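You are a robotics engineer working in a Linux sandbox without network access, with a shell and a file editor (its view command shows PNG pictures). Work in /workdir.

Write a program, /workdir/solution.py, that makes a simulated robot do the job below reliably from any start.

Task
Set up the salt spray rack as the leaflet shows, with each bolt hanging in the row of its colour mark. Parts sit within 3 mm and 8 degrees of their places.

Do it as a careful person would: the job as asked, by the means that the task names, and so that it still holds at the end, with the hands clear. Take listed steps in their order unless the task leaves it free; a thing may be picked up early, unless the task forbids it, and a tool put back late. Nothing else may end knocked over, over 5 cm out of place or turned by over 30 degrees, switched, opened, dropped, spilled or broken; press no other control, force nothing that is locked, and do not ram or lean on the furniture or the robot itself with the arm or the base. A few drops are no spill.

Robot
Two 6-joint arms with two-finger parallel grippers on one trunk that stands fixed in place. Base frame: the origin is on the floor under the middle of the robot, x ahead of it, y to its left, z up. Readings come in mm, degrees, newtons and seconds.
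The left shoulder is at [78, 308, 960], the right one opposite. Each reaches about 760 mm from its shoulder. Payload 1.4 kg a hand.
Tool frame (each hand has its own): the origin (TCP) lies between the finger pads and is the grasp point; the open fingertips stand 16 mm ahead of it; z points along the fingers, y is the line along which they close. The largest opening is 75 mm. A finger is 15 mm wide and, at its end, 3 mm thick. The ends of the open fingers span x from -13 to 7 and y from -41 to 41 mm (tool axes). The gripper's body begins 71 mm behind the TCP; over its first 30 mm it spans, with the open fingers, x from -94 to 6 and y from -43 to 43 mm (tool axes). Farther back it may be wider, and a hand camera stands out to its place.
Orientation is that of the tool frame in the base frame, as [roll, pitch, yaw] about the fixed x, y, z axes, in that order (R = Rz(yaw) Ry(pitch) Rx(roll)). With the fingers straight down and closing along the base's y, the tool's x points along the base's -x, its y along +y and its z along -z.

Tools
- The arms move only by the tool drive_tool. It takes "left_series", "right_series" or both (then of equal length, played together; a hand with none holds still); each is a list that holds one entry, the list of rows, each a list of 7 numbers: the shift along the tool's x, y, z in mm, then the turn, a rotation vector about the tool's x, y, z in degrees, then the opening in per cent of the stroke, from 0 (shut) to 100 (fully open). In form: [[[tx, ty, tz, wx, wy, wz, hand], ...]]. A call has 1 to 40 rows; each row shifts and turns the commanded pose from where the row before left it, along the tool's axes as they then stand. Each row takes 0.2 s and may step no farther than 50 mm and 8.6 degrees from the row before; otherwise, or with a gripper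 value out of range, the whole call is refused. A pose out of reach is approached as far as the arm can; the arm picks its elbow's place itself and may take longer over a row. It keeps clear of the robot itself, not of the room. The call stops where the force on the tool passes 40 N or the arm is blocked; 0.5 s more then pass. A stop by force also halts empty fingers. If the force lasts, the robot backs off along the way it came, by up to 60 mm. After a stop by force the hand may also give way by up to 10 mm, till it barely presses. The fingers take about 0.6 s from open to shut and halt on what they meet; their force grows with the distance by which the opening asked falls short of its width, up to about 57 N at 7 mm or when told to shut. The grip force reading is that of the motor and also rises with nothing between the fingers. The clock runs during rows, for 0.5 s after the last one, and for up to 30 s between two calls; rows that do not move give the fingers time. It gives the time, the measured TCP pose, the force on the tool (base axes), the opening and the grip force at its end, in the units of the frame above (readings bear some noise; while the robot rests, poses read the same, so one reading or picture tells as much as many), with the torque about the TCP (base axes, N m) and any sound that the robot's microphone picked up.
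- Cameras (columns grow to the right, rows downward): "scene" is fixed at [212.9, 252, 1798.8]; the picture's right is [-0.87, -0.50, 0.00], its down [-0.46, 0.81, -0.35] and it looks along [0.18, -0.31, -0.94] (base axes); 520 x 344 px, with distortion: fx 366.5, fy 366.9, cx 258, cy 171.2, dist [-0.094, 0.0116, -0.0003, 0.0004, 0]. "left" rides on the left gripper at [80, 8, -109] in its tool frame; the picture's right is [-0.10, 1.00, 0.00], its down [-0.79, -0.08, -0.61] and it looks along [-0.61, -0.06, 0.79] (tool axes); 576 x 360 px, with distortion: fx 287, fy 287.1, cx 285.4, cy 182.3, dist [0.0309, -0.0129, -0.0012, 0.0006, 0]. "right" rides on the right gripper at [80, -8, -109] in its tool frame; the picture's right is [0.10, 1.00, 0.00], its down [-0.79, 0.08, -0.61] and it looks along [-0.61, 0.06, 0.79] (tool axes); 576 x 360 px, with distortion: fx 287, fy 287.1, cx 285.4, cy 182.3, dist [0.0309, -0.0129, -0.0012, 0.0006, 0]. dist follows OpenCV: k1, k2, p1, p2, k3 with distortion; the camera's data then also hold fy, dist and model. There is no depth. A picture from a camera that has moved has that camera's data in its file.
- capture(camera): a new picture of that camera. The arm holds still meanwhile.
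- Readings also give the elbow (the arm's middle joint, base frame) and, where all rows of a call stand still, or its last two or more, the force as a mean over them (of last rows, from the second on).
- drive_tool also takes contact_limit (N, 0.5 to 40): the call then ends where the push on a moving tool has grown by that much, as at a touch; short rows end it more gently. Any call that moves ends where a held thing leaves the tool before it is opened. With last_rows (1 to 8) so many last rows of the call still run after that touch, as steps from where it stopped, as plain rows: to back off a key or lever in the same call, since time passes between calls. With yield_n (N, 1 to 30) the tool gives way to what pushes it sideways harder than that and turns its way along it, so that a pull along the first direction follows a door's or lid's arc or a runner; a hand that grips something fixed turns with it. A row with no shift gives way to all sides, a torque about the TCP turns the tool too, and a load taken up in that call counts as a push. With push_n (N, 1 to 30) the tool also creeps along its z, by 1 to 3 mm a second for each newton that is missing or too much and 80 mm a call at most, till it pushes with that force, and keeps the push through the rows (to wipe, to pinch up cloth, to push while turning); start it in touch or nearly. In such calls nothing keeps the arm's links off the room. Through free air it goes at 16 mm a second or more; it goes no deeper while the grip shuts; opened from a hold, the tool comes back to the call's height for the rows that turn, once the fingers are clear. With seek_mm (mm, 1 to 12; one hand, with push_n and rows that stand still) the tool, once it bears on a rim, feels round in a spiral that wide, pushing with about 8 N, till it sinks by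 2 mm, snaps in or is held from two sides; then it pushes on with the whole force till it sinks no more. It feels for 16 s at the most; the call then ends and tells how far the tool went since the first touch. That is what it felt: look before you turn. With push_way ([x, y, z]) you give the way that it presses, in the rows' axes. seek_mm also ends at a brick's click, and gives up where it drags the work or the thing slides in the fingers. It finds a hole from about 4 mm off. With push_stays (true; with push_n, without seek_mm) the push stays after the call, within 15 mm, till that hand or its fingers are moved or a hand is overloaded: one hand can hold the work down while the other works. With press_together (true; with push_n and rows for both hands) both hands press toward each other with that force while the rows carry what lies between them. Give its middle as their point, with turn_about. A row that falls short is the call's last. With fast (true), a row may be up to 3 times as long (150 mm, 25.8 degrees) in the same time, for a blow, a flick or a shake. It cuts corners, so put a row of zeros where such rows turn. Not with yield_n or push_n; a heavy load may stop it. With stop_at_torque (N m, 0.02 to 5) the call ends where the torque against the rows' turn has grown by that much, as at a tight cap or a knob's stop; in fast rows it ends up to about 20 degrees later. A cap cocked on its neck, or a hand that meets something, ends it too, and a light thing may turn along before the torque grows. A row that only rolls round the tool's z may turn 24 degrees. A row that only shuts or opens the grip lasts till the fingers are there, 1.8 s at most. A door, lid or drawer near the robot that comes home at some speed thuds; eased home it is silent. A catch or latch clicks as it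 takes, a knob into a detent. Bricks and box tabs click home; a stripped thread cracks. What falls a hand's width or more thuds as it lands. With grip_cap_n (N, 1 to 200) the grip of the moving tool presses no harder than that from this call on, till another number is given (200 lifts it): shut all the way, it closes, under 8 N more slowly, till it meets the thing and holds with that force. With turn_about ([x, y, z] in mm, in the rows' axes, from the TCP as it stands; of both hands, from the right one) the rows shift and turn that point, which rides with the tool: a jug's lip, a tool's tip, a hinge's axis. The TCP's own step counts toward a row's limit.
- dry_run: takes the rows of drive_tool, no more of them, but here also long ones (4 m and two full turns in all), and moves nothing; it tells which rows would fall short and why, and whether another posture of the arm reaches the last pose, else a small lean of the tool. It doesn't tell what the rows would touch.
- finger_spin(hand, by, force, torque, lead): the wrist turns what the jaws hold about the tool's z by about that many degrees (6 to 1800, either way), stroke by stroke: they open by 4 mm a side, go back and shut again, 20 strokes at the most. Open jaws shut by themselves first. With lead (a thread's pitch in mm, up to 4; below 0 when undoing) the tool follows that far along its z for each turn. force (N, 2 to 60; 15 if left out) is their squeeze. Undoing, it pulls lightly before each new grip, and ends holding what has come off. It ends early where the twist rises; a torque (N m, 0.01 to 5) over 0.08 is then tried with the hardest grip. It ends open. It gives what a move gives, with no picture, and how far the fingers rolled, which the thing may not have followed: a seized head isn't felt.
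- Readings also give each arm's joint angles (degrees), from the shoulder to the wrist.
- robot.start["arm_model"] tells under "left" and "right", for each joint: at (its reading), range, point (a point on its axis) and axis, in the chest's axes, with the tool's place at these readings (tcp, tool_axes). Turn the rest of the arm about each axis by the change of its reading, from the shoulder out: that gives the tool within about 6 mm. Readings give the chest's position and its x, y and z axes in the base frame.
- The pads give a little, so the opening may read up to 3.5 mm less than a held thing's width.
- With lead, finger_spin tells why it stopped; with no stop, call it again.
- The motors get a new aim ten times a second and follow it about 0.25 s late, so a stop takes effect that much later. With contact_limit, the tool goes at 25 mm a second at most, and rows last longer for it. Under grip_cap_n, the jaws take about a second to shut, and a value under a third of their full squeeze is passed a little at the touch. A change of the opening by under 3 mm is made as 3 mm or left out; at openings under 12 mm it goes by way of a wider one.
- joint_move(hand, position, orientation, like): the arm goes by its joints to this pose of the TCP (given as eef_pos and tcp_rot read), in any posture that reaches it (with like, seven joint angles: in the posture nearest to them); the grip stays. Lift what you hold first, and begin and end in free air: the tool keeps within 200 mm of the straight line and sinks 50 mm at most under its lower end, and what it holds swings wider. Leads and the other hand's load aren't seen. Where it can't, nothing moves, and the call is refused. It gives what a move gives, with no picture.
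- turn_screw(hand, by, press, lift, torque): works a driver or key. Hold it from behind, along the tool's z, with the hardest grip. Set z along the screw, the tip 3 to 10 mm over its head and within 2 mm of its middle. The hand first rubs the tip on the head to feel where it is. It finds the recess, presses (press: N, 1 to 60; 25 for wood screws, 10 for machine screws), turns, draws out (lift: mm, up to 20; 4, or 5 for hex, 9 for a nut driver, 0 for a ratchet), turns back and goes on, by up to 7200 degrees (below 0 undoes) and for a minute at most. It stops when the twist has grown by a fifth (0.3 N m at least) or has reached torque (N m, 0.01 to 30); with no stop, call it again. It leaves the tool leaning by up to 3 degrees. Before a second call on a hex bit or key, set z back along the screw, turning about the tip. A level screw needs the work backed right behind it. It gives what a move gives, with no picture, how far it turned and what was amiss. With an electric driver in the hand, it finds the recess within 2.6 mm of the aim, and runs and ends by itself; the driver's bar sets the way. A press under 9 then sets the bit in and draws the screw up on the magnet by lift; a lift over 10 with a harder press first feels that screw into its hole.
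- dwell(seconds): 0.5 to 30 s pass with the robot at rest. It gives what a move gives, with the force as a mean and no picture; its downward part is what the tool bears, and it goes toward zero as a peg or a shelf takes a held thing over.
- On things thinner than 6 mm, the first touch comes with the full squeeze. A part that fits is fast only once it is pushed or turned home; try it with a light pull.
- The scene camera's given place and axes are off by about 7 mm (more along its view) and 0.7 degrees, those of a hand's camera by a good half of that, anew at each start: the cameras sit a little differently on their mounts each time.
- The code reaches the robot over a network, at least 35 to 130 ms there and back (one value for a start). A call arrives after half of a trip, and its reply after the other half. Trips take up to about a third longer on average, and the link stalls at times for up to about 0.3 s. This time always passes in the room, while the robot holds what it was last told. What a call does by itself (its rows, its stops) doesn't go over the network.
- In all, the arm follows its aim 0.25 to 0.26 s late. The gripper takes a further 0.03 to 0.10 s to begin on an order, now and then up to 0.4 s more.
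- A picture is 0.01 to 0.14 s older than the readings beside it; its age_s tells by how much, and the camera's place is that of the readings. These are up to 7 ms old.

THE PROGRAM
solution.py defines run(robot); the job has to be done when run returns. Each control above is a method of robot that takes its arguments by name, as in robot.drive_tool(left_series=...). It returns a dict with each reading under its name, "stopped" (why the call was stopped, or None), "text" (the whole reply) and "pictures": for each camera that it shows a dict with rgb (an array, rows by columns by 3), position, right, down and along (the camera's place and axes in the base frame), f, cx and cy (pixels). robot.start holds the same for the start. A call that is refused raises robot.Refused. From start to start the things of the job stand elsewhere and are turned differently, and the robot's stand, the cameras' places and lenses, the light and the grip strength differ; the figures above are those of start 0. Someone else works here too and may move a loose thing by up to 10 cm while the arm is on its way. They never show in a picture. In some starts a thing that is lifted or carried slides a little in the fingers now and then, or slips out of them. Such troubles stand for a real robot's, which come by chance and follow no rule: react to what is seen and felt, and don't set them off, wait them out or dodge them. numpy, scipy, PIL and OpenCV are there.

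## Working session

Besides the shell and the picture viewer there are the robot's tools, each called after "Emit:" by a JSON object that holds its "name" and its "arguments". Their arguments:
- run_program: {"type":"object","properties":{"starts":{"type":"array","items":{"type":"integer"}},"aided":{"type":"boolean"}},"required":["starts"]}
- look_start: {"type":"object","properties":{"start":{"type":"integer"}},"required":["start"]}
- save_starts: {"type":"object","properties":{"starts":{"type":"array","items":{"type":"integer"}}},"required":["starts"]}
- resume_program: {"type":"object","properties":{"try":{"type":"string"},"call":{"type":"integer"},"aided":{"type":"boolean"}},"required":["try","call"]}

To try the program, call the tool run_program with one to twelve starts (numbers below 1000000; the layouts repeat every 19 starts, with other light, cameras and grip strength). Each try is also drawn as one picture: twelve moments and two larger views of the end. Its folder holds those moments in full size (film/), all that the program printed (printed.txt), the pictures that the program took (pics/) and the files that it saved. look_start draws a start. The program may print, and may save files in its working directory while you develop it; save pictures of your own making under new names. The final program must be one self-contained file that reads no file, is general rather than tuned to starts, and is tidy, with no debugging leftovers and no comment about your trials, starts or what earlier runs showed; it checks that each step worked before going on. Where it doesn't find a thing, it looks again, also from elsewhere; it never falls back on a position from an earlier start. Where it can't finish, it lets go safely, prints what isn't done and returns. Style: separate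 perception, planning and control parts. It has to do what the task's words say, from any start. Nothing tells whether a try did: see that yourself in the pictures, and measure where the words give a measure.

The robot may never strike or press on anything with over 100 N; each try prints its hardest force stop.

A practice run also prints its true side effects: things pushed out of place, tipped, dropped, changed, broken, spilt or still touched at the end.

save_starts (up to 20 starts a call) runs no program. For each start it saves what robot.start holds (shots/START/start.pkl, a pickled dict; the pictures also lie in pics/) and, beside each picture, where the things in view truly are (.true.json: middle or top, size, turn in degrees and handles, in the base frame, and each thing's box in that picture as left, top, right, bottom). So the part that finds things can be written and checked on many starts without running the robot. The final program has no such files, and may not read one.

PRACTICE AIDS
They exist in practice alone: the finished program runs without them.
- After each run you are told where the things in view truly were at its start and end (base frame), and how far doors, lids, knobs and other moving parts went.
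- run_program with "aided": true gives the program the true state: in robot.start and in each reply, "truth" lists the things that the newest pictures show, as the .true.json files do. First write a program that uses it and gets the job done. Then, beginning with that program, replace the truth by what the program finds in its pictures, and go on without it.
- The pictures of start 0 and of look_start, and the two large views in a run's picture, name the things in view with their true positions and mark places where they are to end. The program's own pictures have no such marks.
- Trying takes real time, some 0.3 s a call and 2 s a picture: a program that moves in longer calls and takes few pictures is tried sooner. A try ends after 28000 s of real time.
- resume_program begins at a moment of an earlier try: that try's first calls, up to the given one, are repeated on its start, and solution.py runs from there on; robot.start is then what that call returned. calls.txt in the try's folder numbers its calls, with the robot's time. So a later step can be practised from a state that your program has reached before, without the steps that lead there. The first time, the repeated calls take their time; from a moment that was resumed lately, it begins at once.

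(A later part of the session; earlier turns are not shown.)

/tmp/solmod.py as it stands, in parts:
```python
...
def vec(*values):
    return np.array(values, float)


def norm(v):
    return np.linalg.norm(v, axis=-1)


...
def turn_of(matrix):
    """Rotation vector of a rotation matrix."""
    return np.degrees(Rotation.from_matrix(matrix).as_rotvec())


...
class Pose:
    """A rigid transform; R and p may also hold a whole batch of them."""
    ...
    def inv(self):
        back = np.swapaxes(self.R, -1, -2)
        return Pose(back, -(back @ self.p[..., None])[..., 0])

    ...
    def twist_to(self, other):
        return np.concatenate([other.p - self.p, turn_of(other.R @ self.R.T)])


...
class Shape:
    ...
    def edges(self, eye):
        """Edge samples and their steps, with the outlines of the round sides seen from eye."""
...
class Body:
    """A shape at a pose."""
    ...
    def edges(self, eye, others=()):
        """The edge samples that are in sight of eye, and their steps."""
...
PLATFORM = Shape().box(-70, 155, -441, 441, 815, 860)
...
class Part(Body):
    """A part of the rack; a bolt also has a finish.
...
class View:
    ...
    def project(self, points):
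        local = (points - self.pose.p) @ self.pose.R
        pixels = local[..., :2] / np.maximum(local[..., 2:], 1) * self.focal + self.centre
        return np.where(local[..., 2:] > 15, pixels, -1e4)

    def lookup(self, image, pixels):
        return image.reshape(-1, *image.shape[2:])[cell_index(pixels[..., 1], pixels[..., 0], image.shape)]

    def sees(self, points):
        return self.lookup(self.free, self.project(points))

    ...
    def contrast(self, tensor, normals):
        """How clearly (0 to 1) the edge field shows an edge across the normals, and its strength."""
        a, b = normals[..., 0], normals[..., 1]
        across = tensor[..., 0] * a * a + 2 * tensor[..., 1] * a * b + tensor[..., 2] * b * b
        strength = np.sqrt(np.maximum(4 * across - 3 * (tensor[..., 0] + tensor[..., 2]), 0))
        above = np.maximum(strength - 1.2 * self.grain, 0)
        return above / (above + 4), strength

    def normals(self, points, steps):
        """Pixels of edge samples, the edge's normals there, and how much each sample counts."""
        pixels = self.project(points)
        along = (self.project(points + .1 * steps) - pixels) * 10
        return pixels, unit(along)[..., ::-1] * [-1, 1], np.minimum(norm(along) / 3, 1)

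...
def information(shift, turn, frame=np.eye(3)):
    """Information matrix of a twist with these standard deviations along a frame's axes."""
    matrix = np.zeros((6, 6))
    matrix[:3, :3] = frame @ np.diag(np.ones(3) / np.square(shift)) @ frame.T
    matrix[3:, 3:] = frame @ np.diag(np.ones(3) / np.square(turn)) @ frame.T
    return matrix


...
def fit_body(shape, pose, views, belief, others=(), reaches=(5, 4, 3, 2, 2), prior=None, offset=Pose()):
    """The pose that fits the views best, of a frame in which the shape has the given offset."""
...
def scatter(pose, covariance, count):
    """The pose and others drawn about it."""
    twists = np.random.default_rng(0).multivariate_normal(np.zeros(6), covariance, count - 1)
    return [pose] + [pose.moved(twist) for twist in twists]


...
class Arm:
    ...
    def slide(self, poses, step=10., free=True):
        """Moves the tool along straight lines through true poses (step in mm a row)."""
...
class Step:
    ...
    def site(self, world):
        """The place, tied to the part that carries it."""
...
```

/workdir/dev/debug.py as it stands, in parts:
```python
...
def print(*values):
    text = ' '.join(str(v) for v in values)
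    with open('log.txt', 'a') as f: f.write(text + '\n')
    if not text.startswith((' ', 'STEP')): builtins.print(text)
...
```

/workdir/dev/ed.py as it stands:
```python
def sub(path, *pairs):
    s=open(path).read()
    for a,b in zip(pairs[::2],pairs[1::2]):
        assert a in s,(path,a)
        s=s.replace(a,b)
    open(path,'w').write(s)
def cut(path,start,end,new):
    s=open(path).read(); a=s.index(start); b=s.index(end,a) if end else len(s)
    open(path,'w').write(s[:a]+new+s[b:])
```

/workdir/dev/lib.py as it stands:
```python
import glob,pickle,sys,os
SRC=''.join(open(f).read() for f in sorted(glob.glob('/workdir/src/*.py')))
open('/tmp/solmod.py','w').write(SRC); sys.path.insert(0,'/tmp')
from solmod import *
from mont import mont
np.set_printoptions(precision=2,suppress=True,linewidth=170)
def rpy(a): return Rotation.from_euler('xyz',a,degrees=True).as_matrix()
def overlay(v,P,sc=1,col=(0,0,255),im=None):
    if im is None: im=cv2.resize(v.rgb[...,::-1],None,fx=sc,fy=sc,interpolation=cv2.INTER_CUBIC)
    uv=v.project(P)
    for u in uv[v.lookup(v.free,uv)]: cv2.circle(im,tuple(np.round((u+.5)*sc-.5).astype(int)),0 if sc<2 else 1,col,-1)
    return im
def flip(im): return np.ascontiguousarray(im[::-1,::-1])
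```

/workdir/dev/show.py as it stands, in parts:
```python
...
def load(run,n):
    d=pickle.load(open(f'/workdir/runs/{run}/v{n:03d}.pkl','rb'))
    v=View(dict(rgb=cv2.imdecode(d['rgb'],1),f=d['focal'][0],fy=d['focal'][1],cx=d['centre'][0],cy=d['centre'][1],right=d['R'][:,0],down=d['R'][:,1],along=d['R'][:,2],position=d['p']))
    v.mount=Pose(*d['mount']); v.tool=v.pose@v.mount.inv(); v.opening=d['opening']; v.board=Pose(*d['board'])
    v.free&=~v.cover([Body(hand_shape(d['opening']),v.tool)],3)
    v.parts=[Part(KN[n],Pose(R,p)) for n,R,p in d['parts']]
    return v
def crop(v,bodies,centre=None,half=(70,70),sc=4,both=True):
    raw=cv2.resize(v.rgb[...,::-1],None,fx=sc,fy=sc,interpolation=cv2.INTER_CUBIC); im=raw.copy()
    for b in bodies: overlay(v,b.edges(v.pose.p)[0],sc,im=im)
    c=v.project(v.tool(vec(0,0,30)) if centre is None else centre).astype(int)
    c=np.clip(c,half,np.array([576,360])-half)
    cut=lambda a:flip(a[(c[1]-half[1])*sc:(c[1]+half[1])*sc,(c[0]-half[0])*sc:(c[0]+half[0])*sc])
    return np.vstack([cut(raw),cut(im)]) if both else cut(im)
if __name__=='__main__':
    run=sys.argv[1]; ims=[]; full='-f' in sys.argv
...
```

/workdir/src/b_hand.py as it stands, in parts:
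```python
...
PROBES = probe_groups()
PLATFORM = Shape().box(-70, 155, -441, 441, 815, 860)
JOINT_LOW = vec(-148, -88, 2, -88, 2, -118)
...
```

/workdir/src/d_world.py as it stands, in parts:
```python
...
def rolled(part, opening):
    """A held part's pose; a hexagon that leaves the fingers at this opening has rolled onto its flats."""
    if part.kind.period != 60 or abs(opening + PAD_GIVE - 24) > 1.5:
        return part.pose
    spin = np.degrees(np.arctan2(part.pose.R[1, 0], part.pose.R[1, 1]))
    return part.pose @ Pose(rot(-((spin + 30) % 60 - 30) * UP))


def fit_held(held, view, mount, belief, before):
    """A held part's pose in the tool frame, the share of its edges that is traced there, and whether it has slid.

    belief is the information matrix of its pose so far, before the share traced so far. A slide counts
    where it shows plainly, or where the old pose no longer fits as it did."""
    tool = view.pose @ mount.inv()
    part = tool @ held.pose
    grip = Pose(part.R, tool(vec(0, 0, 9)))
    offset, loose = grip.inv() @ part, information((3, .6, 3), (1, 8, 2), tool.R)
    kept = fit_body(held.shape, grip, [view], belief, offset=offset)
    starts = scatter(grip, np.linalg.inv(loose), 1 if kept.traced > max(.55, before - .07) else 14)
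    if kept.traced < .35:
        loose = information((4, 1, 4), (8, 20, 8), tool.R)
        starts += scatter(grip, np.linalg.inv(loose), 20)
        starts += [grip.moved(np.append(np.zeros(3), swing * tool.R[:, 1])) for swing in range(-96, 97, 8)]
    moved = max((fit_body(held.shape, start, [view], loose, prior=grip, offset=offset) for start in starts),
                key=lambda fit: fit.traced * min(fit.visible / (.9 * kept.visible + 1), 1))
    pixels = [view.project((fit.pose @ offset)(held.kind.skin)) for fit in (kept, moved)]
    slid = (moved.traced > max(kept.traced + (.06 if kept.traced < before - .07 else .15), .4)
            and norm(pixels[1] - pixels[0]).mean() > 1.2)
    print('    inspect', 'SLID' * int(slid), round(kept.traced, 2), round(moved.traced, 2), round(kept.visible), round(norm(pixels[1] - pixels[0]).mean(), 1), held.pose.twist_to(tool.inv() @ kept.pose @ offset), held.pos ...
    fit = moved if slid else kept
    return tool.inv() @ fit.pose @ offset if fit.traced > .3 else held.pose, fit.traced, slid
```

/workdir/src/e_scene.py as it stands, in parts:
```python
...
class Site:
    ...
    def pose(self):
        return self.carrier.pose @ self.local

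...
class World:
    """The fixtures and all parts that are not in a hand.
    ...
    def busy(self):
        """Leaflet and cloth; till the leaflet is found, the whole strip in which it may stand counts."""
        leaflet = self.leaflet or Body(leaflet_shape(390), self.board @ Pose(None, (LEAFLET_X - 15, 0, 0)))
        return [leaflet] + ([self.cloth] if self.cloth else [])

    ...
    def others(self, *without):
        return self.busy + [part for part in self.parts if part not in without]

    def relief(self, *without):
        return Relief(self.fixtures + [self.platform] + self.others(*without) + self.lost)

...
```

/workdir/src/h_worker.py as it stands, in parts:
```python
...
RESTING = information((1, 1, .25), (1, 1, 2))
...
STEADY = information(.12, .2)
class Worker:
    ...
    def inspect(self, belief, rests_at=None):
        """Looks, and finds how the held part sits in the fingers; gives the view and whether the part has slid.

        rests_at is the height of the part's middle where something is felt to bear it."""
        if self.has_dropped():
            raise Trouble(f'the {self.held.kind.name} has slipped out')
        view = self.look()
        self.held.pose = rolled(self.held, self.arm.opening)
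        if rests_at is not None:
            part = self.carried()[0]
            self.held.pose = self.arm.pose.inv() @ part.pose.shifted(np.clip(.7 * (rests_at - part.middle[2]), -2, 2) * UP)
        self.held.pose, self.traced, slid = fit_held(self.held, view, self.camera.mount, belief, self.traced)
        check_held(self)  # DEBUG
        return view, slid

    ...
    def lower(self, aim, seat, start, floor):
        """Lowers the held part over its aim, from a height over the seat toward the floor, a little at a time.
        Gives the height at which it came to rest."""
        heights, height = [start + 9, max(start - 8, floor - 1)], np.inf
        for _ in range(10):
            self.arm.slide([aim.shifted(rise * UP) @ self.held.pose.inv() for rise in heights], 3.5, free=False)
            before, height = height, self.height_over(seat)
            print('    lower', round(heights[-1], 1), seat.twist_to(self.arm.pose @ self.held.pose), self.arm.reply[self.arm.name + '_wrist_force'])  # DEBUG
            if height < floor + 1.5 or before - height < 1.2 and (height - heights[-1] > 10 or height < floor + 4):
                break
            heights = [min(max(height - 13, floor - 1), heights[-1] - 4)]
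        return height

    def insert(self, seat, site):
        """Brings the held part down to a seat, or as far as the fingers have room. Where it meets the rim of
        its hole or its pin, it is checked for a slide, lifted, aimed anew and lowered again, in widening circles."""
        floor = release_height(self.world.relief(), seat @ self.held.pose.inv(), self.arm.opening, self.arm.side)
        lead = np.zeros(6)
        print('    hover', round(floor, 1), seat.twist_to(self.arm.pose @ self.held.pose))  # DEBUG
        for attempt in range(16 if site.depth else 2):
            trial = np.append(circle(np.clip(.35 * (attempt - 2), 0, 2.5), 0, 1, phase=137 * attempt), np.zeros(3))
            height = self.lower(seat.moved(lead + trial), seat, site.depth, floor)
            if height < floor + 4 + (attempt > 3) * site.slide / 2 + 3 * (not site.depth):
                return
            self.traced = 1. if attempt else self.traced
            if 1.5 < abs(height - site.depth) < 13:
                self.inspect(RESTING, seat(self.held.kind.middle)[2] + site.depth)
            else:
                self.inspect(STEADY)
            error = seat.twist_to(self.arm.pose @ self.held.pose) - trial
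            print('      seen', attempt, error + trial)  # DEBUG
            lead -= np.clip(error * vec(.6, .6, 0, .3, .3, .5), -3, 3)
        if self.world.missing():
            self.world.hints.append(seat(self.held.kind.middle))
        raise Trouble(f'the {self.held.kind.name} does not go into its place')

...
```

View /workdir/v/a.png

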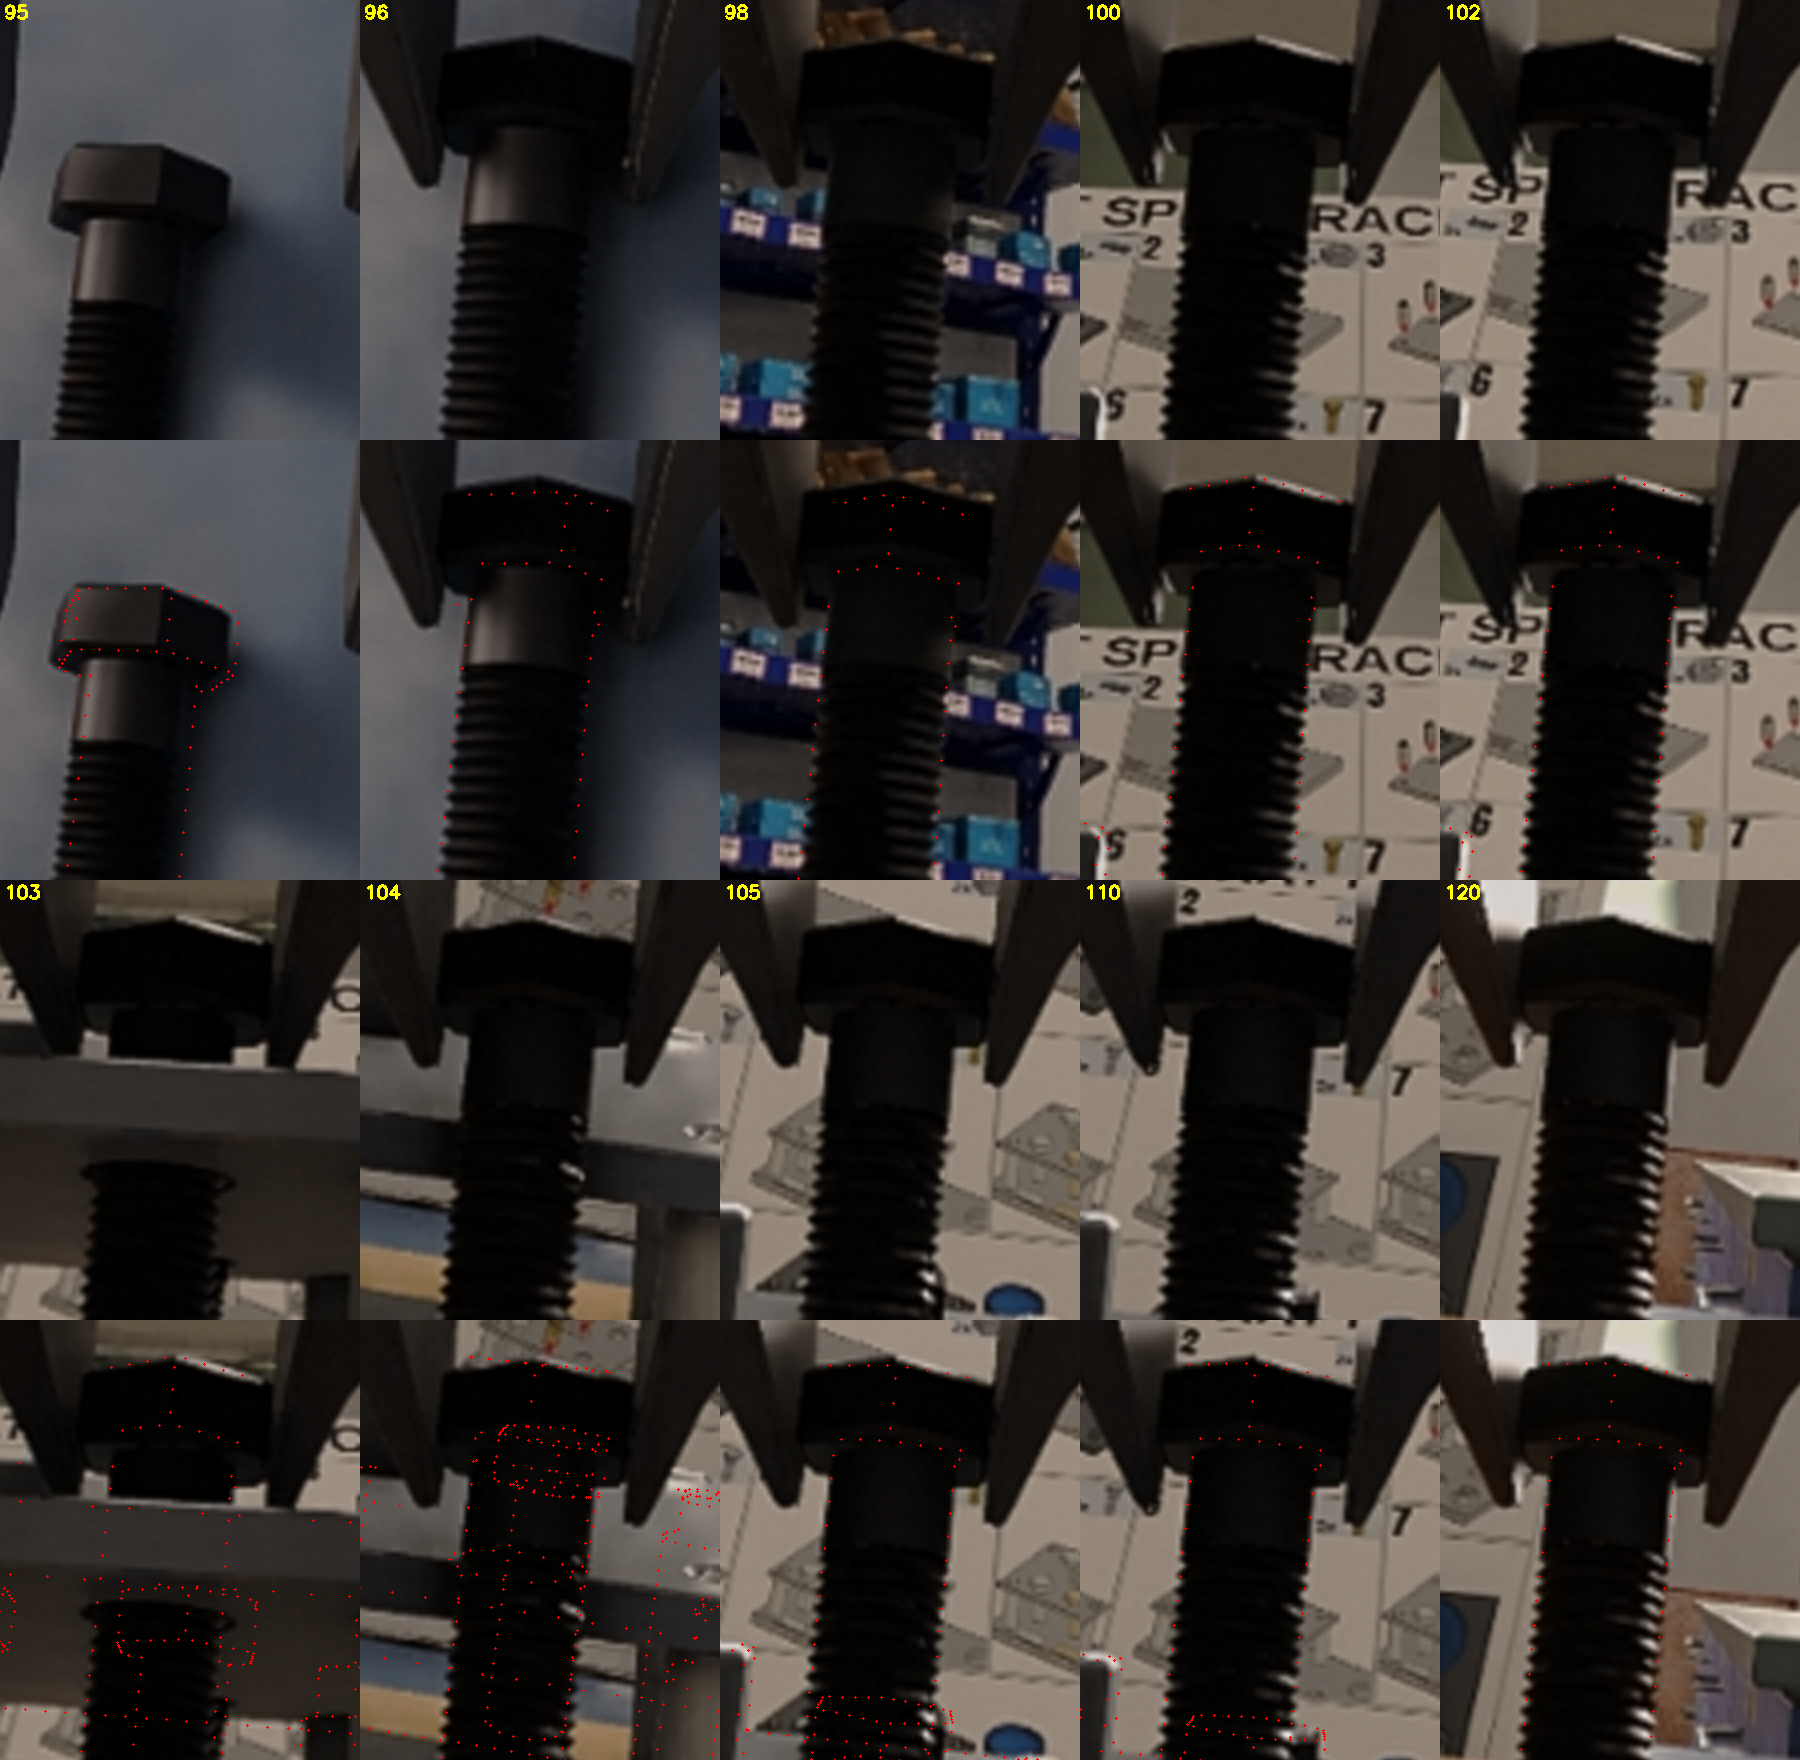

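```bash
cd /workdir/dev; cat > e_tmp.py <<'EOF'
from ed import *
S='../src/'
cut(S+'d_world.py','def fit_held(',None,'''def fit_held(held, view, mount, belief, screens, before):
    """A held part's pose in the tool frame, the share of its edges that is traced there, and whether it has slid.

    belief is the information matrix of its pose so far, before the share traced so far (1 if that pose is in doubt).
    A slide counts where it shows plainly, or where the old pose no longer fits as it did."""
    def fitted(start, hold):
        return fit_body(held.shape, start, [view], hold, screens, prior=grip, offset=offset)

    def evidence(fit):
        return (fit.traced - .4) * fit.visible

    tool = view.pose @ mount.inv()
    part = tool @ held.pose
    grip = Pose(part.R, tool(vec(0, 0, 9)))
    offset = grip.inv() @ part
    kept = fitted(grip, belief)
    if kept.visible < 18:
        return held.pose, before, False
    near, far = information((3, .6, 3), (1, 8, 2), tool.R), information((4, 1, 4), (8, 20, 8), tool.R)
    faded = kept.traced < before - .07
    fits = [fitted(start, near) for start in scatter(grip, np.linalg.inv(near), 14 if faded or kept.traced < .55 else 1)]
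    if kept.traced < .35:
        fits += [fitted(start, far) for start in scatter(grip, np.linalg.inv(far), 20)]
    if kept.traced < .35 or before == 1:
        fits += [fitted(grip.moved(np.append(np.zeros(3), way * swing * tool.R[:, 1])), far)
                 for swing in range(16, 97, 8) for way in (-1, 1)]
    moved = max(fits, key=evidence)
    pixels = [view.project((fit.pose @ offset)(held.kind.skin)) for fit in (kept, moved)]
    slid = (evidence(moved) > max(evidence(kept) + (.06 if faded else .15) * kept.visible, 0)
            and norm(pixels[1] - pixels[0]).mean() > 1.2)
    print('    inspect', 'SLID' * int(slid), round(kept.traced, 2), round(moved.traced, 2), round(kept.visible), round(moved.visible), round(norm(pixels[1] - pixels[0]).mean(), 1), held.pose.twist_to(tool.inv() @ kept.pose @ offset), held.pose.twist_to(tool.inv() @ moved.pose @ offset))  # DEBUG
    fit = moved if slid else kept
    return tool.inv() @ fit.pose @ offset if fit.traced > .3 else held.pose, fit.traced, slid
''')
sub(S+'h_worker.py','''        self.held.pose, self.traced, slid = fit_held(self.held, view, self.camera.mount, belief, self.traced)
''','''        self.held.pose, self.traced, slid = fit_held(self.held, view, self.camera.mount, belief,
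                                                     self.world.fixtures + self.world.others(), self.traced)
''',
"        for _ in range(10):\n            self.arm.slide([aim","        for _ in range(12):\n            self.arm.slide([aim",
"if height < floor + 4 + (attempt > 3)","if height < floor + max(4, site.depth / 5) + (attempt > 3)")
sub(S+'e_scene.py','''        """Leaflet and cloth; till the leaflet is found, the whole strip in which it may stand counts."""''',
'''        """Leaflet, the robot's platform and cloth; till the leaflet is found, the whole strip in which it may stand counts."""''',
"return [leaflet] + (","return [leaflet, self.platform] + (",
"self.fixtures + [self.platform] + self.others(*without)","self.fixtures + self.others(*without)")
EOF
python e_tmp.py; rm e_tmp.py
cat > y1.py <<'EOF'
from show import *
import re,io,contextlib,glob,time
def inspects(run):
    L=open(f'/workdir/runs/{run}/log.txt').read().split('\n'); prev=0
    for a,b in zip(L,L[1:]):
        if 'gripped' in a: prev=0
        if a.startswith('    look') and b.startswith('    inspect'):
            w=b.replace('SLID','').split(); yield int(a.split()[1]), prev, 'SLID' in b, b
            prev=float(w[2] if 'SLID' in b else w[1])
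def trial(run,n,before):
    v=load(run,n); w=World(v.board); w.parts=v.parts[:-1]; p=v.parts[-1]
    held=Part(p.kind,v.tool.inv()@p.pose); held.pose=rolled(held,v.opening)
    buf=io.StringIO()
    with contextlib.redirect_stdout(buf): r=fit_held(held,v,v.mount,RESTING if before==0 else STEADY,w.fixtures+w.others(),before)
    return r,held,buf.getvalue().strip()
if __name__=='__main__':
  for run in sys.argv[1:]:
    t=time.time(); c=0; f=[]
    for n,prev,was,line in inspects(run):
        c+=1
        r,held,out=trial(run,n,prev)
        if r[2] or was or not out: print(run[-3:],n,held.kind.name,'was' if was else '   ','NOW' if r[2] else '   ',re.sub(r'\[.*?\] ','',out,1)[8:])
        if c%3==0 or (run[-3:]=='102' and n in(160,161,177)):
            r,held,out=trial(run,n,1.)
            d=held.pose.twist_to(r[0])
            if r[2] and norm(d[3:])>6: print('   forced',n,held.kind.name,re.sub(r'\[.*?\] ','',out,1)[8:])
    print(run,c,round(time.time()-t),'s',flush=True)
EOF
(python y1.py 016_start102 016_start97 016_start99 016_start113 > /tmp/a.txt 2>&1 &  python y1.py 016_start109 016_start110 016_start111 016_start106 > /tmp/b.txt 2>&1; wait); cat /tmp/a.txt /tmp/b.txt | cut -c1-150
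```

```text
/workdir/dev/y1.py:22: DeprecationWarning: 'count' is passed as positional argument
  if r[2] or was or not out: print(run[-3:],n,held.kind.name,'was' if was else '   ','NOW' if r[2] else '   ',re.sub(r'\[.*?\] ','',out,1)[8:])
/workdir/dev/y1.py:26: DeprecationWarning: 'count' is passed as positional argument
  if r[2] and norm(d[3:])>6: print('   forced',n,held.kind.name,re.sub(r'\[.*?\] ','',out,1)[8:])
102 142 bolt was NOW SLID 0.31 0.57 28 26 4.6 [ -2.02  -0.49  -0.74 -11.38  -5.31   2.34]
102 157 bolt was NOW SLID 0.16 0.44 51 31 17.0 [-24.57  -0.29 -11.75   0.89 -28.9   -0.88]
102 158 bolt was NOW SLID 0.37 0.65 34 31 4.4 [ 3.73 -0.47  6.11 -0.09  6.93  0.05]
   forced 159 bolt SLID 0.72 0.64 31 53 22.4 [32.37  1.53 13.53 -1.06 36.87 -0.13]
   forced 160 bolt SLID 0.72 0.64 31 53 22.2 [32.07  1.63 13.69 -1.27 36.72 -0.04]
   forced 161 bolt SLID 0.74 0.65 31 52 22.4 [31.58  1.44 14.71 -1.19 37.11 -0.15]
   forced 162 bolt SLID 0.74 0.67 31 54 22.4 [30.75  1.38 15.65 -1.03 37.03 -0.34]
   forced 165 bolt SLID 0.75 0.66 31 51 22.4 [30.64  1.42 15.7  -1.13 36.94 -0.21]
   forced 168 bolt SLID 0.75 0.68 31 50 22.3 [30.61  1.23 15.61 -0.93 36.85 -0.14]
   forced 174 bolt SLID 0.73 0.64 31 53 22.5 [30.94  1.09 15.48 -0.78 37.08 -0.11]
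   forced 177 bolt SLID 0.67 0.7 31 50 18.7 [24.6   1.55 14.57 -1.15 29.8  -0.54]
016_start102 54 21 s
t97 36 post     NOW SLID 0.54 0.68 39 45 2.9 [-2.5  -0.26 -0.88  0.1  -0.93 -0.1 ]
016_start97 51 17 s
t99 38 post was      0.5 0.61 52 52 1.9 [ 0.34 -0.02  1.07  0.06 -0.39 -0.1 ]
   forced 66 bolt SLID 0.38 0.54 61 51 4.3 [-5.78  1.5  10.02  0.08 -8.66  2.15]
t99 72 bolt     NOW SLID 0.45 0.61 41 41 1.7 [ 2.27  0.79 -0.82 -0.64  2.05  0.22]
t99 78 bolt was NOW SLID 0.51 0.62 60 61 2.5 [ 3.75 -0.06 -0.55 -0.24  4.38 -0.13]
016_start99 52 18 s
   forced 75 bolt SLID 0.58 0.67 56 60 4.5 [ 7.47 -0.68 -2.19  0.82  7.57 -0.95]
113 90 bolt was NOW SLID 0.21 0.45 77 76 10.2 [-0.89  0.95 10.47 -1.46 -7.06  0.14]
   forced 90 bolt SLID 0.21 0.45 77 76 10.2 [-0.89  0.95 10.47 -1.46 -7.06  0.14]
113 97 tube was NOW SLID 0.39 0.61 55 67 4.4 [ 6.05  0.07 -1.46 -0.14  4.84  0.19]
113 98 tube was NOW SLID 0.43 0.58 69 70 1.5 [ 2.09  0.51 -1.07 -0.39  1.47  0.38]
113 102 funnel     NOW SLID 0.38 0.74 80 64 4.0 [-3.11 -1.97 -0.94  1.79 -4.33  0.08]
113 103 funnel was NOW SLID 0.54 0.79 75 64 3.9 [-3.28 -1.7  -0.75  1.59 -3.7   0.1 ]
016_start113 52 18 s
/workdir/dev/y1.py:22: DeprecationWarning: 'count' is passed as positional argument
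  if r[2] or was or not out: print(run[-3:],n,held.kind.name,'was' if was else '   ','NOW' if r[2] else '   ',re.sub(r'\[.*?\] ','',out,1)[8:])
/workdir/dev/y1.py:26: DeprecationWarning: 'count' is passed as positional argument
  if r[2] and norm(d[3:])>6: print('   forced',n,held.kind.name,re.sub(r'\[.*?\] ','',out,1)[8:])
109 34 post was NOW SLID 0.52 0.66 41 50 3.6 [-2.43  0.02 -0.04  0.05 -2.61 -0.13]
109 65 bolt was NOW SLID 0.59 0.72 65 65 1.5 [-0.28  0.52  2.07 -0.29 -0.36  0.26]
   forced 69 bolt SLID 0.28 0.49 70 57 6.5 [ -8.63   1.59  12.72  -0.86 -17.3    1.59]
109 70 bolt     NOW SLID 0.39 0.55 70 70 2.1 [-2.54  1.62  5.98 -0.37 -6.6   1.76]
   forced 96 bolt SLID 0.28 0.51 59 58 5.7 [-4.5   0.01  5.   -1.8  -6.64 -0.99]
109 98 bolt was NOW SLID 0.22 0.43 58 59 7.0 [-6.02  0.56  6.76 -0.78 -8.16  0.35]
109 101 bolt was      0.57 0.59 60 61 0.3 [-0.2  -0.08 -0.09 -0.02  0.97 -0.2 ]
109 103 bolt was NOW SLID 0.37 0.44 50 51 2.7 [ 2.96 -1.09 -5.7   0.09  5.93 -1.32]
109 104 bolt was      0.37 0.48 59 53 5.4 [ 6.24 -1.09 -5.42  0.24  7.5  -1.28]
   forced 105 bolt SLID 0.5 0.58 60 59 4.0 [  5.42  -0.83 -10.31  -0.13  15.15  -1.29]
109 107 bolt was      0.43 0.54 60 60 1.2 [ 0.54 -0.16 -2.46  0.04  1.69 -0.14]
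109 109 bolt was      0.54 0.55 60 60 0.2 [ 0.15  0.09 -0.31 -0.01 -0.19  0.2 ]
109 111 bolt was      0.53 0.54 60 60 0.6 [-0.46 -0.09  0.29  0.03 -0.96 -0.14]
109 112 bolt was      0.54 0.57 60 60 0.5 [ 0.45  0.03 -0.44 -0.    0.47  0.1 ]
109 120 bolt was      0.45 0.54 60 59 5.3 [ 6.32 -0.93 -8.34  0.08  8.97 -0.66]
   forced 120 bolt SLID 0.45 0.54 60 59 5.3 [ 6.32 -0.93 -8.34  0.08  8.97 -0.66]
016_start109 78 28 s
110 66 bolt was NOW SLID 0.55 0.67 57 57 1.6 [ 0.94  0.04 -1.78  0.1   1.53  1.32]
   forced 105 tube SLID 0.35 0.49 66 37 33.7 [-44.62   8.21 -12.83  -4.35 -31.18  -5.78]
016_start110 52 19 s
111 52 bolt     NOW SLID 0.59 0.67 64 64 1.2 [ 0.43  0.16 -1.52 -0.03  3.09  0.24]
111 61 bolt was NOW SLID 0.51 0.72 65 65 1.4 [ 1.33 -0.13 -1.22  0.12  4.87 -0.4 ]
111 93 tube         
111 94 tube was NOW SLID 0.46 0.79 23 23 3.4 [-2.73  0.35  2.65  0.22 -1.92  1.16]
016_start111 54 18 s
106 59 bolt         
106 60 bolt     NOW SLID 0.49 0.66 32 32 1.8 [-2.62 -0.08  1.92 -0.03 -0.99 -0.1 ]
   forced 66 bolt SLID 0.46 0.51 68 71 7.9 [ 3.59 -0.41  6.59  6.63 -7.7  -3.96]
   forced 81 bolt SLID 0.54 0.64 70 70 3.0 [-0.42  0.02 -0.96 -7.27  1.57  3.59]
016_start106 51 16 s
```

```bash
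cd /workdir/dev; python - <<'EOF'
from show import *
ims=[]
for n in (156,157,158):
    v=load('016_start102',n); im=v.rgb[...,::-1].copy()
    W=v.board@Pose(None,(-360,-15,0))
    overlay(v,Body(PLATFORM,W).edges(v.pose.p)[0],1,im=im)
    ims.append(flip(im)); print(v.board.p, turn_of(v.board.R), v.pose.p)
cv2.imwrite('/workdir/v/a.png',np.hstack(ims))
EOF
```

```text
[374.   0.   0.] [0. 0. 0.] [ 153.33 -194.04  962.69]
[374.   0.   0.] [0. 0. 0.] [ 145.15 -196.25  925.13]
[374.   0.   0.] [0. 0. 0.] [ 146.4  -195.46  940.23]
```

View /workdir/v/a.png

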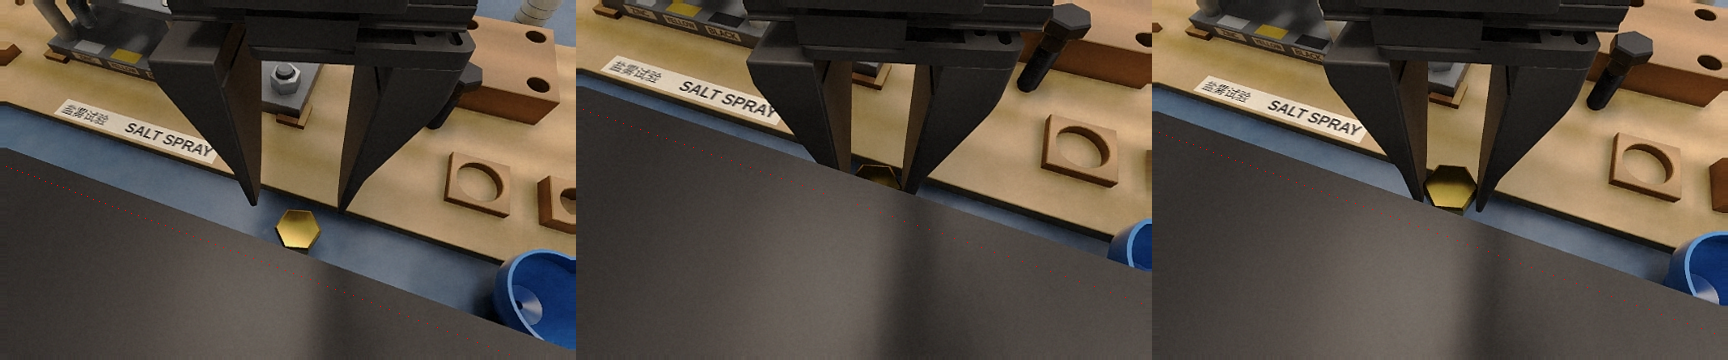

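```bash
cd /workdir/dev; cat > y2.py <<'EOF'
from show import *
import glob
B={0:(510,-85),1:(510,-85),2:(410,-135),3:(460,-85),4:(460,-85),11:(460,-85),5:(460,65),6:(460,-135),7:(360,15),8:(410,-85),18:(410,-85),9:(510,15),16:(510,15),10:(460,-35),13:(460,-35),12:(510,-35),14:(510,-35),17:(510,-35),15:(360,-35)}
for run in sys.argv[1:]:
    s=int(run.split('start')[1]); bx,by=B[s%19]
    xs,zs=np.meshgrid(np.arange(135,185,.5),np.arange(830,890,.5),indexing='ij'); ys=np.arange(-430,431,20.)
    P=np.stack([xs[...,None]+0*ys,ys+0*xs[...,None],zs[...,None]+0*ys],-1); tot=np.zeros(xs.shape); c=0
    for k in range(1,min(170,len(glob.glob(f'/workdir/runs/{run}/v*.pkl'))+1)):
        v=load(run,k); W=v.board@Pose(None,(-bx,-by,0)); Q=W(P.reshape(-1,3)).reshape(P.shape)
        mid=Q[40,60]
        if v.sees(mid).sum()<3: continue
        c+=1
        nm=v.normals(mid,np.tile(W.R[:,1],(len(ys),1)))[1]; px=v.project(Q)
        tot+=((v.contrast(v.lookup(v.tensor,px),nm)[0]-.1)*v.lookup(v.free,px)).sum(-1)
    i=np.unravel_index(tot.argmax(),tot.shape); print(run,c,xs[i],zs[i],tot.max().round(1),flush=True)
EOF
(python y2.py 016_start102 016_start110 016_start97 016_start113 > /tmp/a.txt 2>&1 & python y2.py 015_start110 015_start103 015_start100 014_start98 016_start99 > /tmp/b.txt 2>&1; wait); cat /tmp/a.txt /tmp/b.txt
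```

```text
016_start102 46 163.0 858.5 311.6
016_start110 39 162.5 859.0 228.8
016_start97 4 162.5 858.5 13.7
016_start113 7 159.5 857.0 22.8
015_start110 71 162.5 858.5 368.9
015_start103 5 163.0 859.0 18.2
015_start100 9 164.5 859.0 45.4
014_start98 5 162.5 858.5 14.8
016_start99 1 176.0 840.5 9.1
```

```bash
cd /workdir/dev; (python w3.py 7 15 2 8 > /tmp/a.txt 2>&1 &  python w3.py 18 3 4 11 > /tmp/b.txt 2>&1; wait); cat /tmp/a.txt /tmp/b.txt; sed -i 's/box(-70, 155, -441, 441, 815, 860)/box(-70, 162.5, -441, 441, 815, 859)/' ../src/b_hand.py; echo; (python w3.py 7 15 2 8 > /tmp/a.txt 2>&1 &  python w3.py 18 3 4 11 > /tmp/b.txt 2>&1; wait); cat /tmp/a.txt /tmp/b.txt
```

```text
L 7 1 33s bolt:24/w27/t29
L 7 -1 36s bolt:64/w16/t22>fl85 11/w28/t50
L 15 1 31s bolt:27/w27/t38 | bolt:40/w27/t30/s9
L 15 -1 35s bolt:32/w24/t28/s9 | bolt:52/w16/t14>fl85 11/w28/t45
L 2 1 29s 
L 8 1 32s nut:28/w24/t10/narrow
L 18 1 26s nut:24/w28/t30
L 18 -1 32s nut:24/w28/t25 | bolt:54/w28/t35>fl85 12/w28/t35
L 3 1 45s nut:39/w28/t30/s12 | nut:47/w28/t20>fl25 1/w24/t0 | bolt:27/w28/t30 | bolt:23/w27/t33
L 3 -1 53s nut:47/w28/t20>fl25 1/w24/t0 | nut:47/w14/t20>fl45 1/w24/t0 | bolt:21/w27/t25
L 4 1 31s bolt:38/w28/t35
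L 4 -1 29s 
L 11 1 39s bolt:56/w28/t30/s24>fl85 12/w28/t50 | bolt:55/w28/t30>fl85 11/w28/t30
L 11 -1 30s bolt:60/w16/t27>fl85 11/w28/t30 | bolt:24/w28/t30

L 7 1 32s bolt:24/w27/t29
L 7 -1 32s bolt:64/w16/t22>fl85 11/w28/t50
L 15 1 28s bolt:27/w27/t38 | bolt:39/w27/t30/s9
L 15 -1 33s bolt:32/w24/t28/s9 | bolt:53/w16/t14>fl85 11/w28/t40
L 2 1 21s 
L 8 1 25s nut:28/w24/t10/narrow
L 18 1 24s nut:24/w28/t30
L 18 -1 32s nut:24/w28/t25 | bolt:54/w28/t35>fl85 12/w28/t35
L 3 1 39s nut:39/w28/t30/s12 | nut:47/w28/t20>fl25 1/w24/t0 | bolt:27/w28/t30 | bolt:23/w27/t33
L 3 -1 38s nut:47/w28/t20>fl25 1/w24/t0 | nut:47/w14/t20>fl45 1/w24/t0 | bolt:21/w27/t25
L 4 1 28s bolt:38/w28/t35
L 4 -1 24s 
L 11 1 37s bolt:56/w28/t30/s24>fl85 12/w28/t50 | bolt:55/w28/t30>fl85 11/w28/t30
L 11 -1 33s bolt:60/w16/t27>fl85 11/w28/t30 | bolt:24/w28/t30
```

```bash
cd /workdir/dev; cat > e_tmp.py <<'EOF'
from ed import *
S='../src/'
sub(S+'d_world.py','''    moved = max(fits, key=evidence)
''','''    moved = max((fit for fit in fits if fit.traced > .4 + min(norm(grip.twist_to(fit.pose)[3:]), 15) / 100),
                key=evidence, default=kept)
''',"max(evidence(kept) + (.06 if faded else .15) * kept.visible, 0)","evidence(kept) + (.06 if faded else .15) * kept.visible",
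"    A slide counts where it shows plainly, or where the old pose no longer fits as it did.",
"    A slide counts where it shows plainly, the more so the larger it is, or where the old pose no longer fits as it did.")
sub('y1.py',"out,1)","out,count=1)","w.parts=v.parts[:-1];","w.parts=v.parts[:-1]; bx,by=B[int(run.split('start')[1])%19]; w.platform.pose=v.board@Pose(None,(-bx,-by,0));","def inspects",
open('y2.py').read().split('\n')[2]+"\ndef inspects","return r,held,buf.getvalue().strip()","trial.v=v; return r,held,buf.getvalue().strip()")
EOF
python e_tmp.py; rm e_tmp.py; cat > y3.py <<'EOF'
from y1 import *
ims=[]
for a in sys.argv[1:]:
    run,n=a.split(':'); n=int(n); prev={k:p for k,p,_,_ in inspects(run)}[n]
    r,held,out=trial(run,n,prev); v=trial.v; print(a,out[:150])
    A=crop(v,[Part(held.kind,v.tool@held.pose)],half=(60,75),sc=2,both=False); Bm=crop(v,[Part(held.kind,v.tool@r[0])],half=(60,75),sc=2,both=False)
    im=np.vstack([A,Bm]); cv2.putText(im,a[-7:],(4,18),0,.6,(0,255,255),2); ims.append(im)
cv2.imwrite('/workdir/v/a.png',cv2.resize(np.hstack(ims),None,fx=1.3,fy=1.3))
EOF
python y3.py 016_start102:142 016_start102:157 016_start113:90 016_start113:102 016_start113:103 016_start109:70
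```

```text
016_start102:142 inspect SLID 0.31 0.57 28 26 4.6 [ 0.69 -0.36  0.02 -0.24 -0.09  1.25] [ -2.02  -0.49  -0.74 -11.38  -5.31   2.34]
016_start102:157 
016_start113:90 inspect  0.21 0.21 77 77 0.0 [ 0.01  0.05  0.01 -0.02 -0.    0.03] [ 0.01  0.05  0.01 -0.02 -0.    0.03]
016_start113:102 inspect SLID 0.38 0.74 80 64 4.0 [ 0.02 -0.03  0.05 -0.01 -0.11  0.  ] [-3.11 -1.97 -0.94  1.79 -4.33  0.08]
016_start113:103 inspect SLID 0.54 0.79 75 64 3.9 [-0.09  0.01 -0.01  0.   -0.12 -0.  ] [-3.28 -1.7  -0.75  1.59 -3.7   0.1 ]
016_start109:70 inspect SLID 0.39 0.55 70 70 2.1 [-0.01  0.19 -0.02 -0.04  0.02  0.12] [-2.54  1.62  5.98 -0.37 -6.6   1.76]
```

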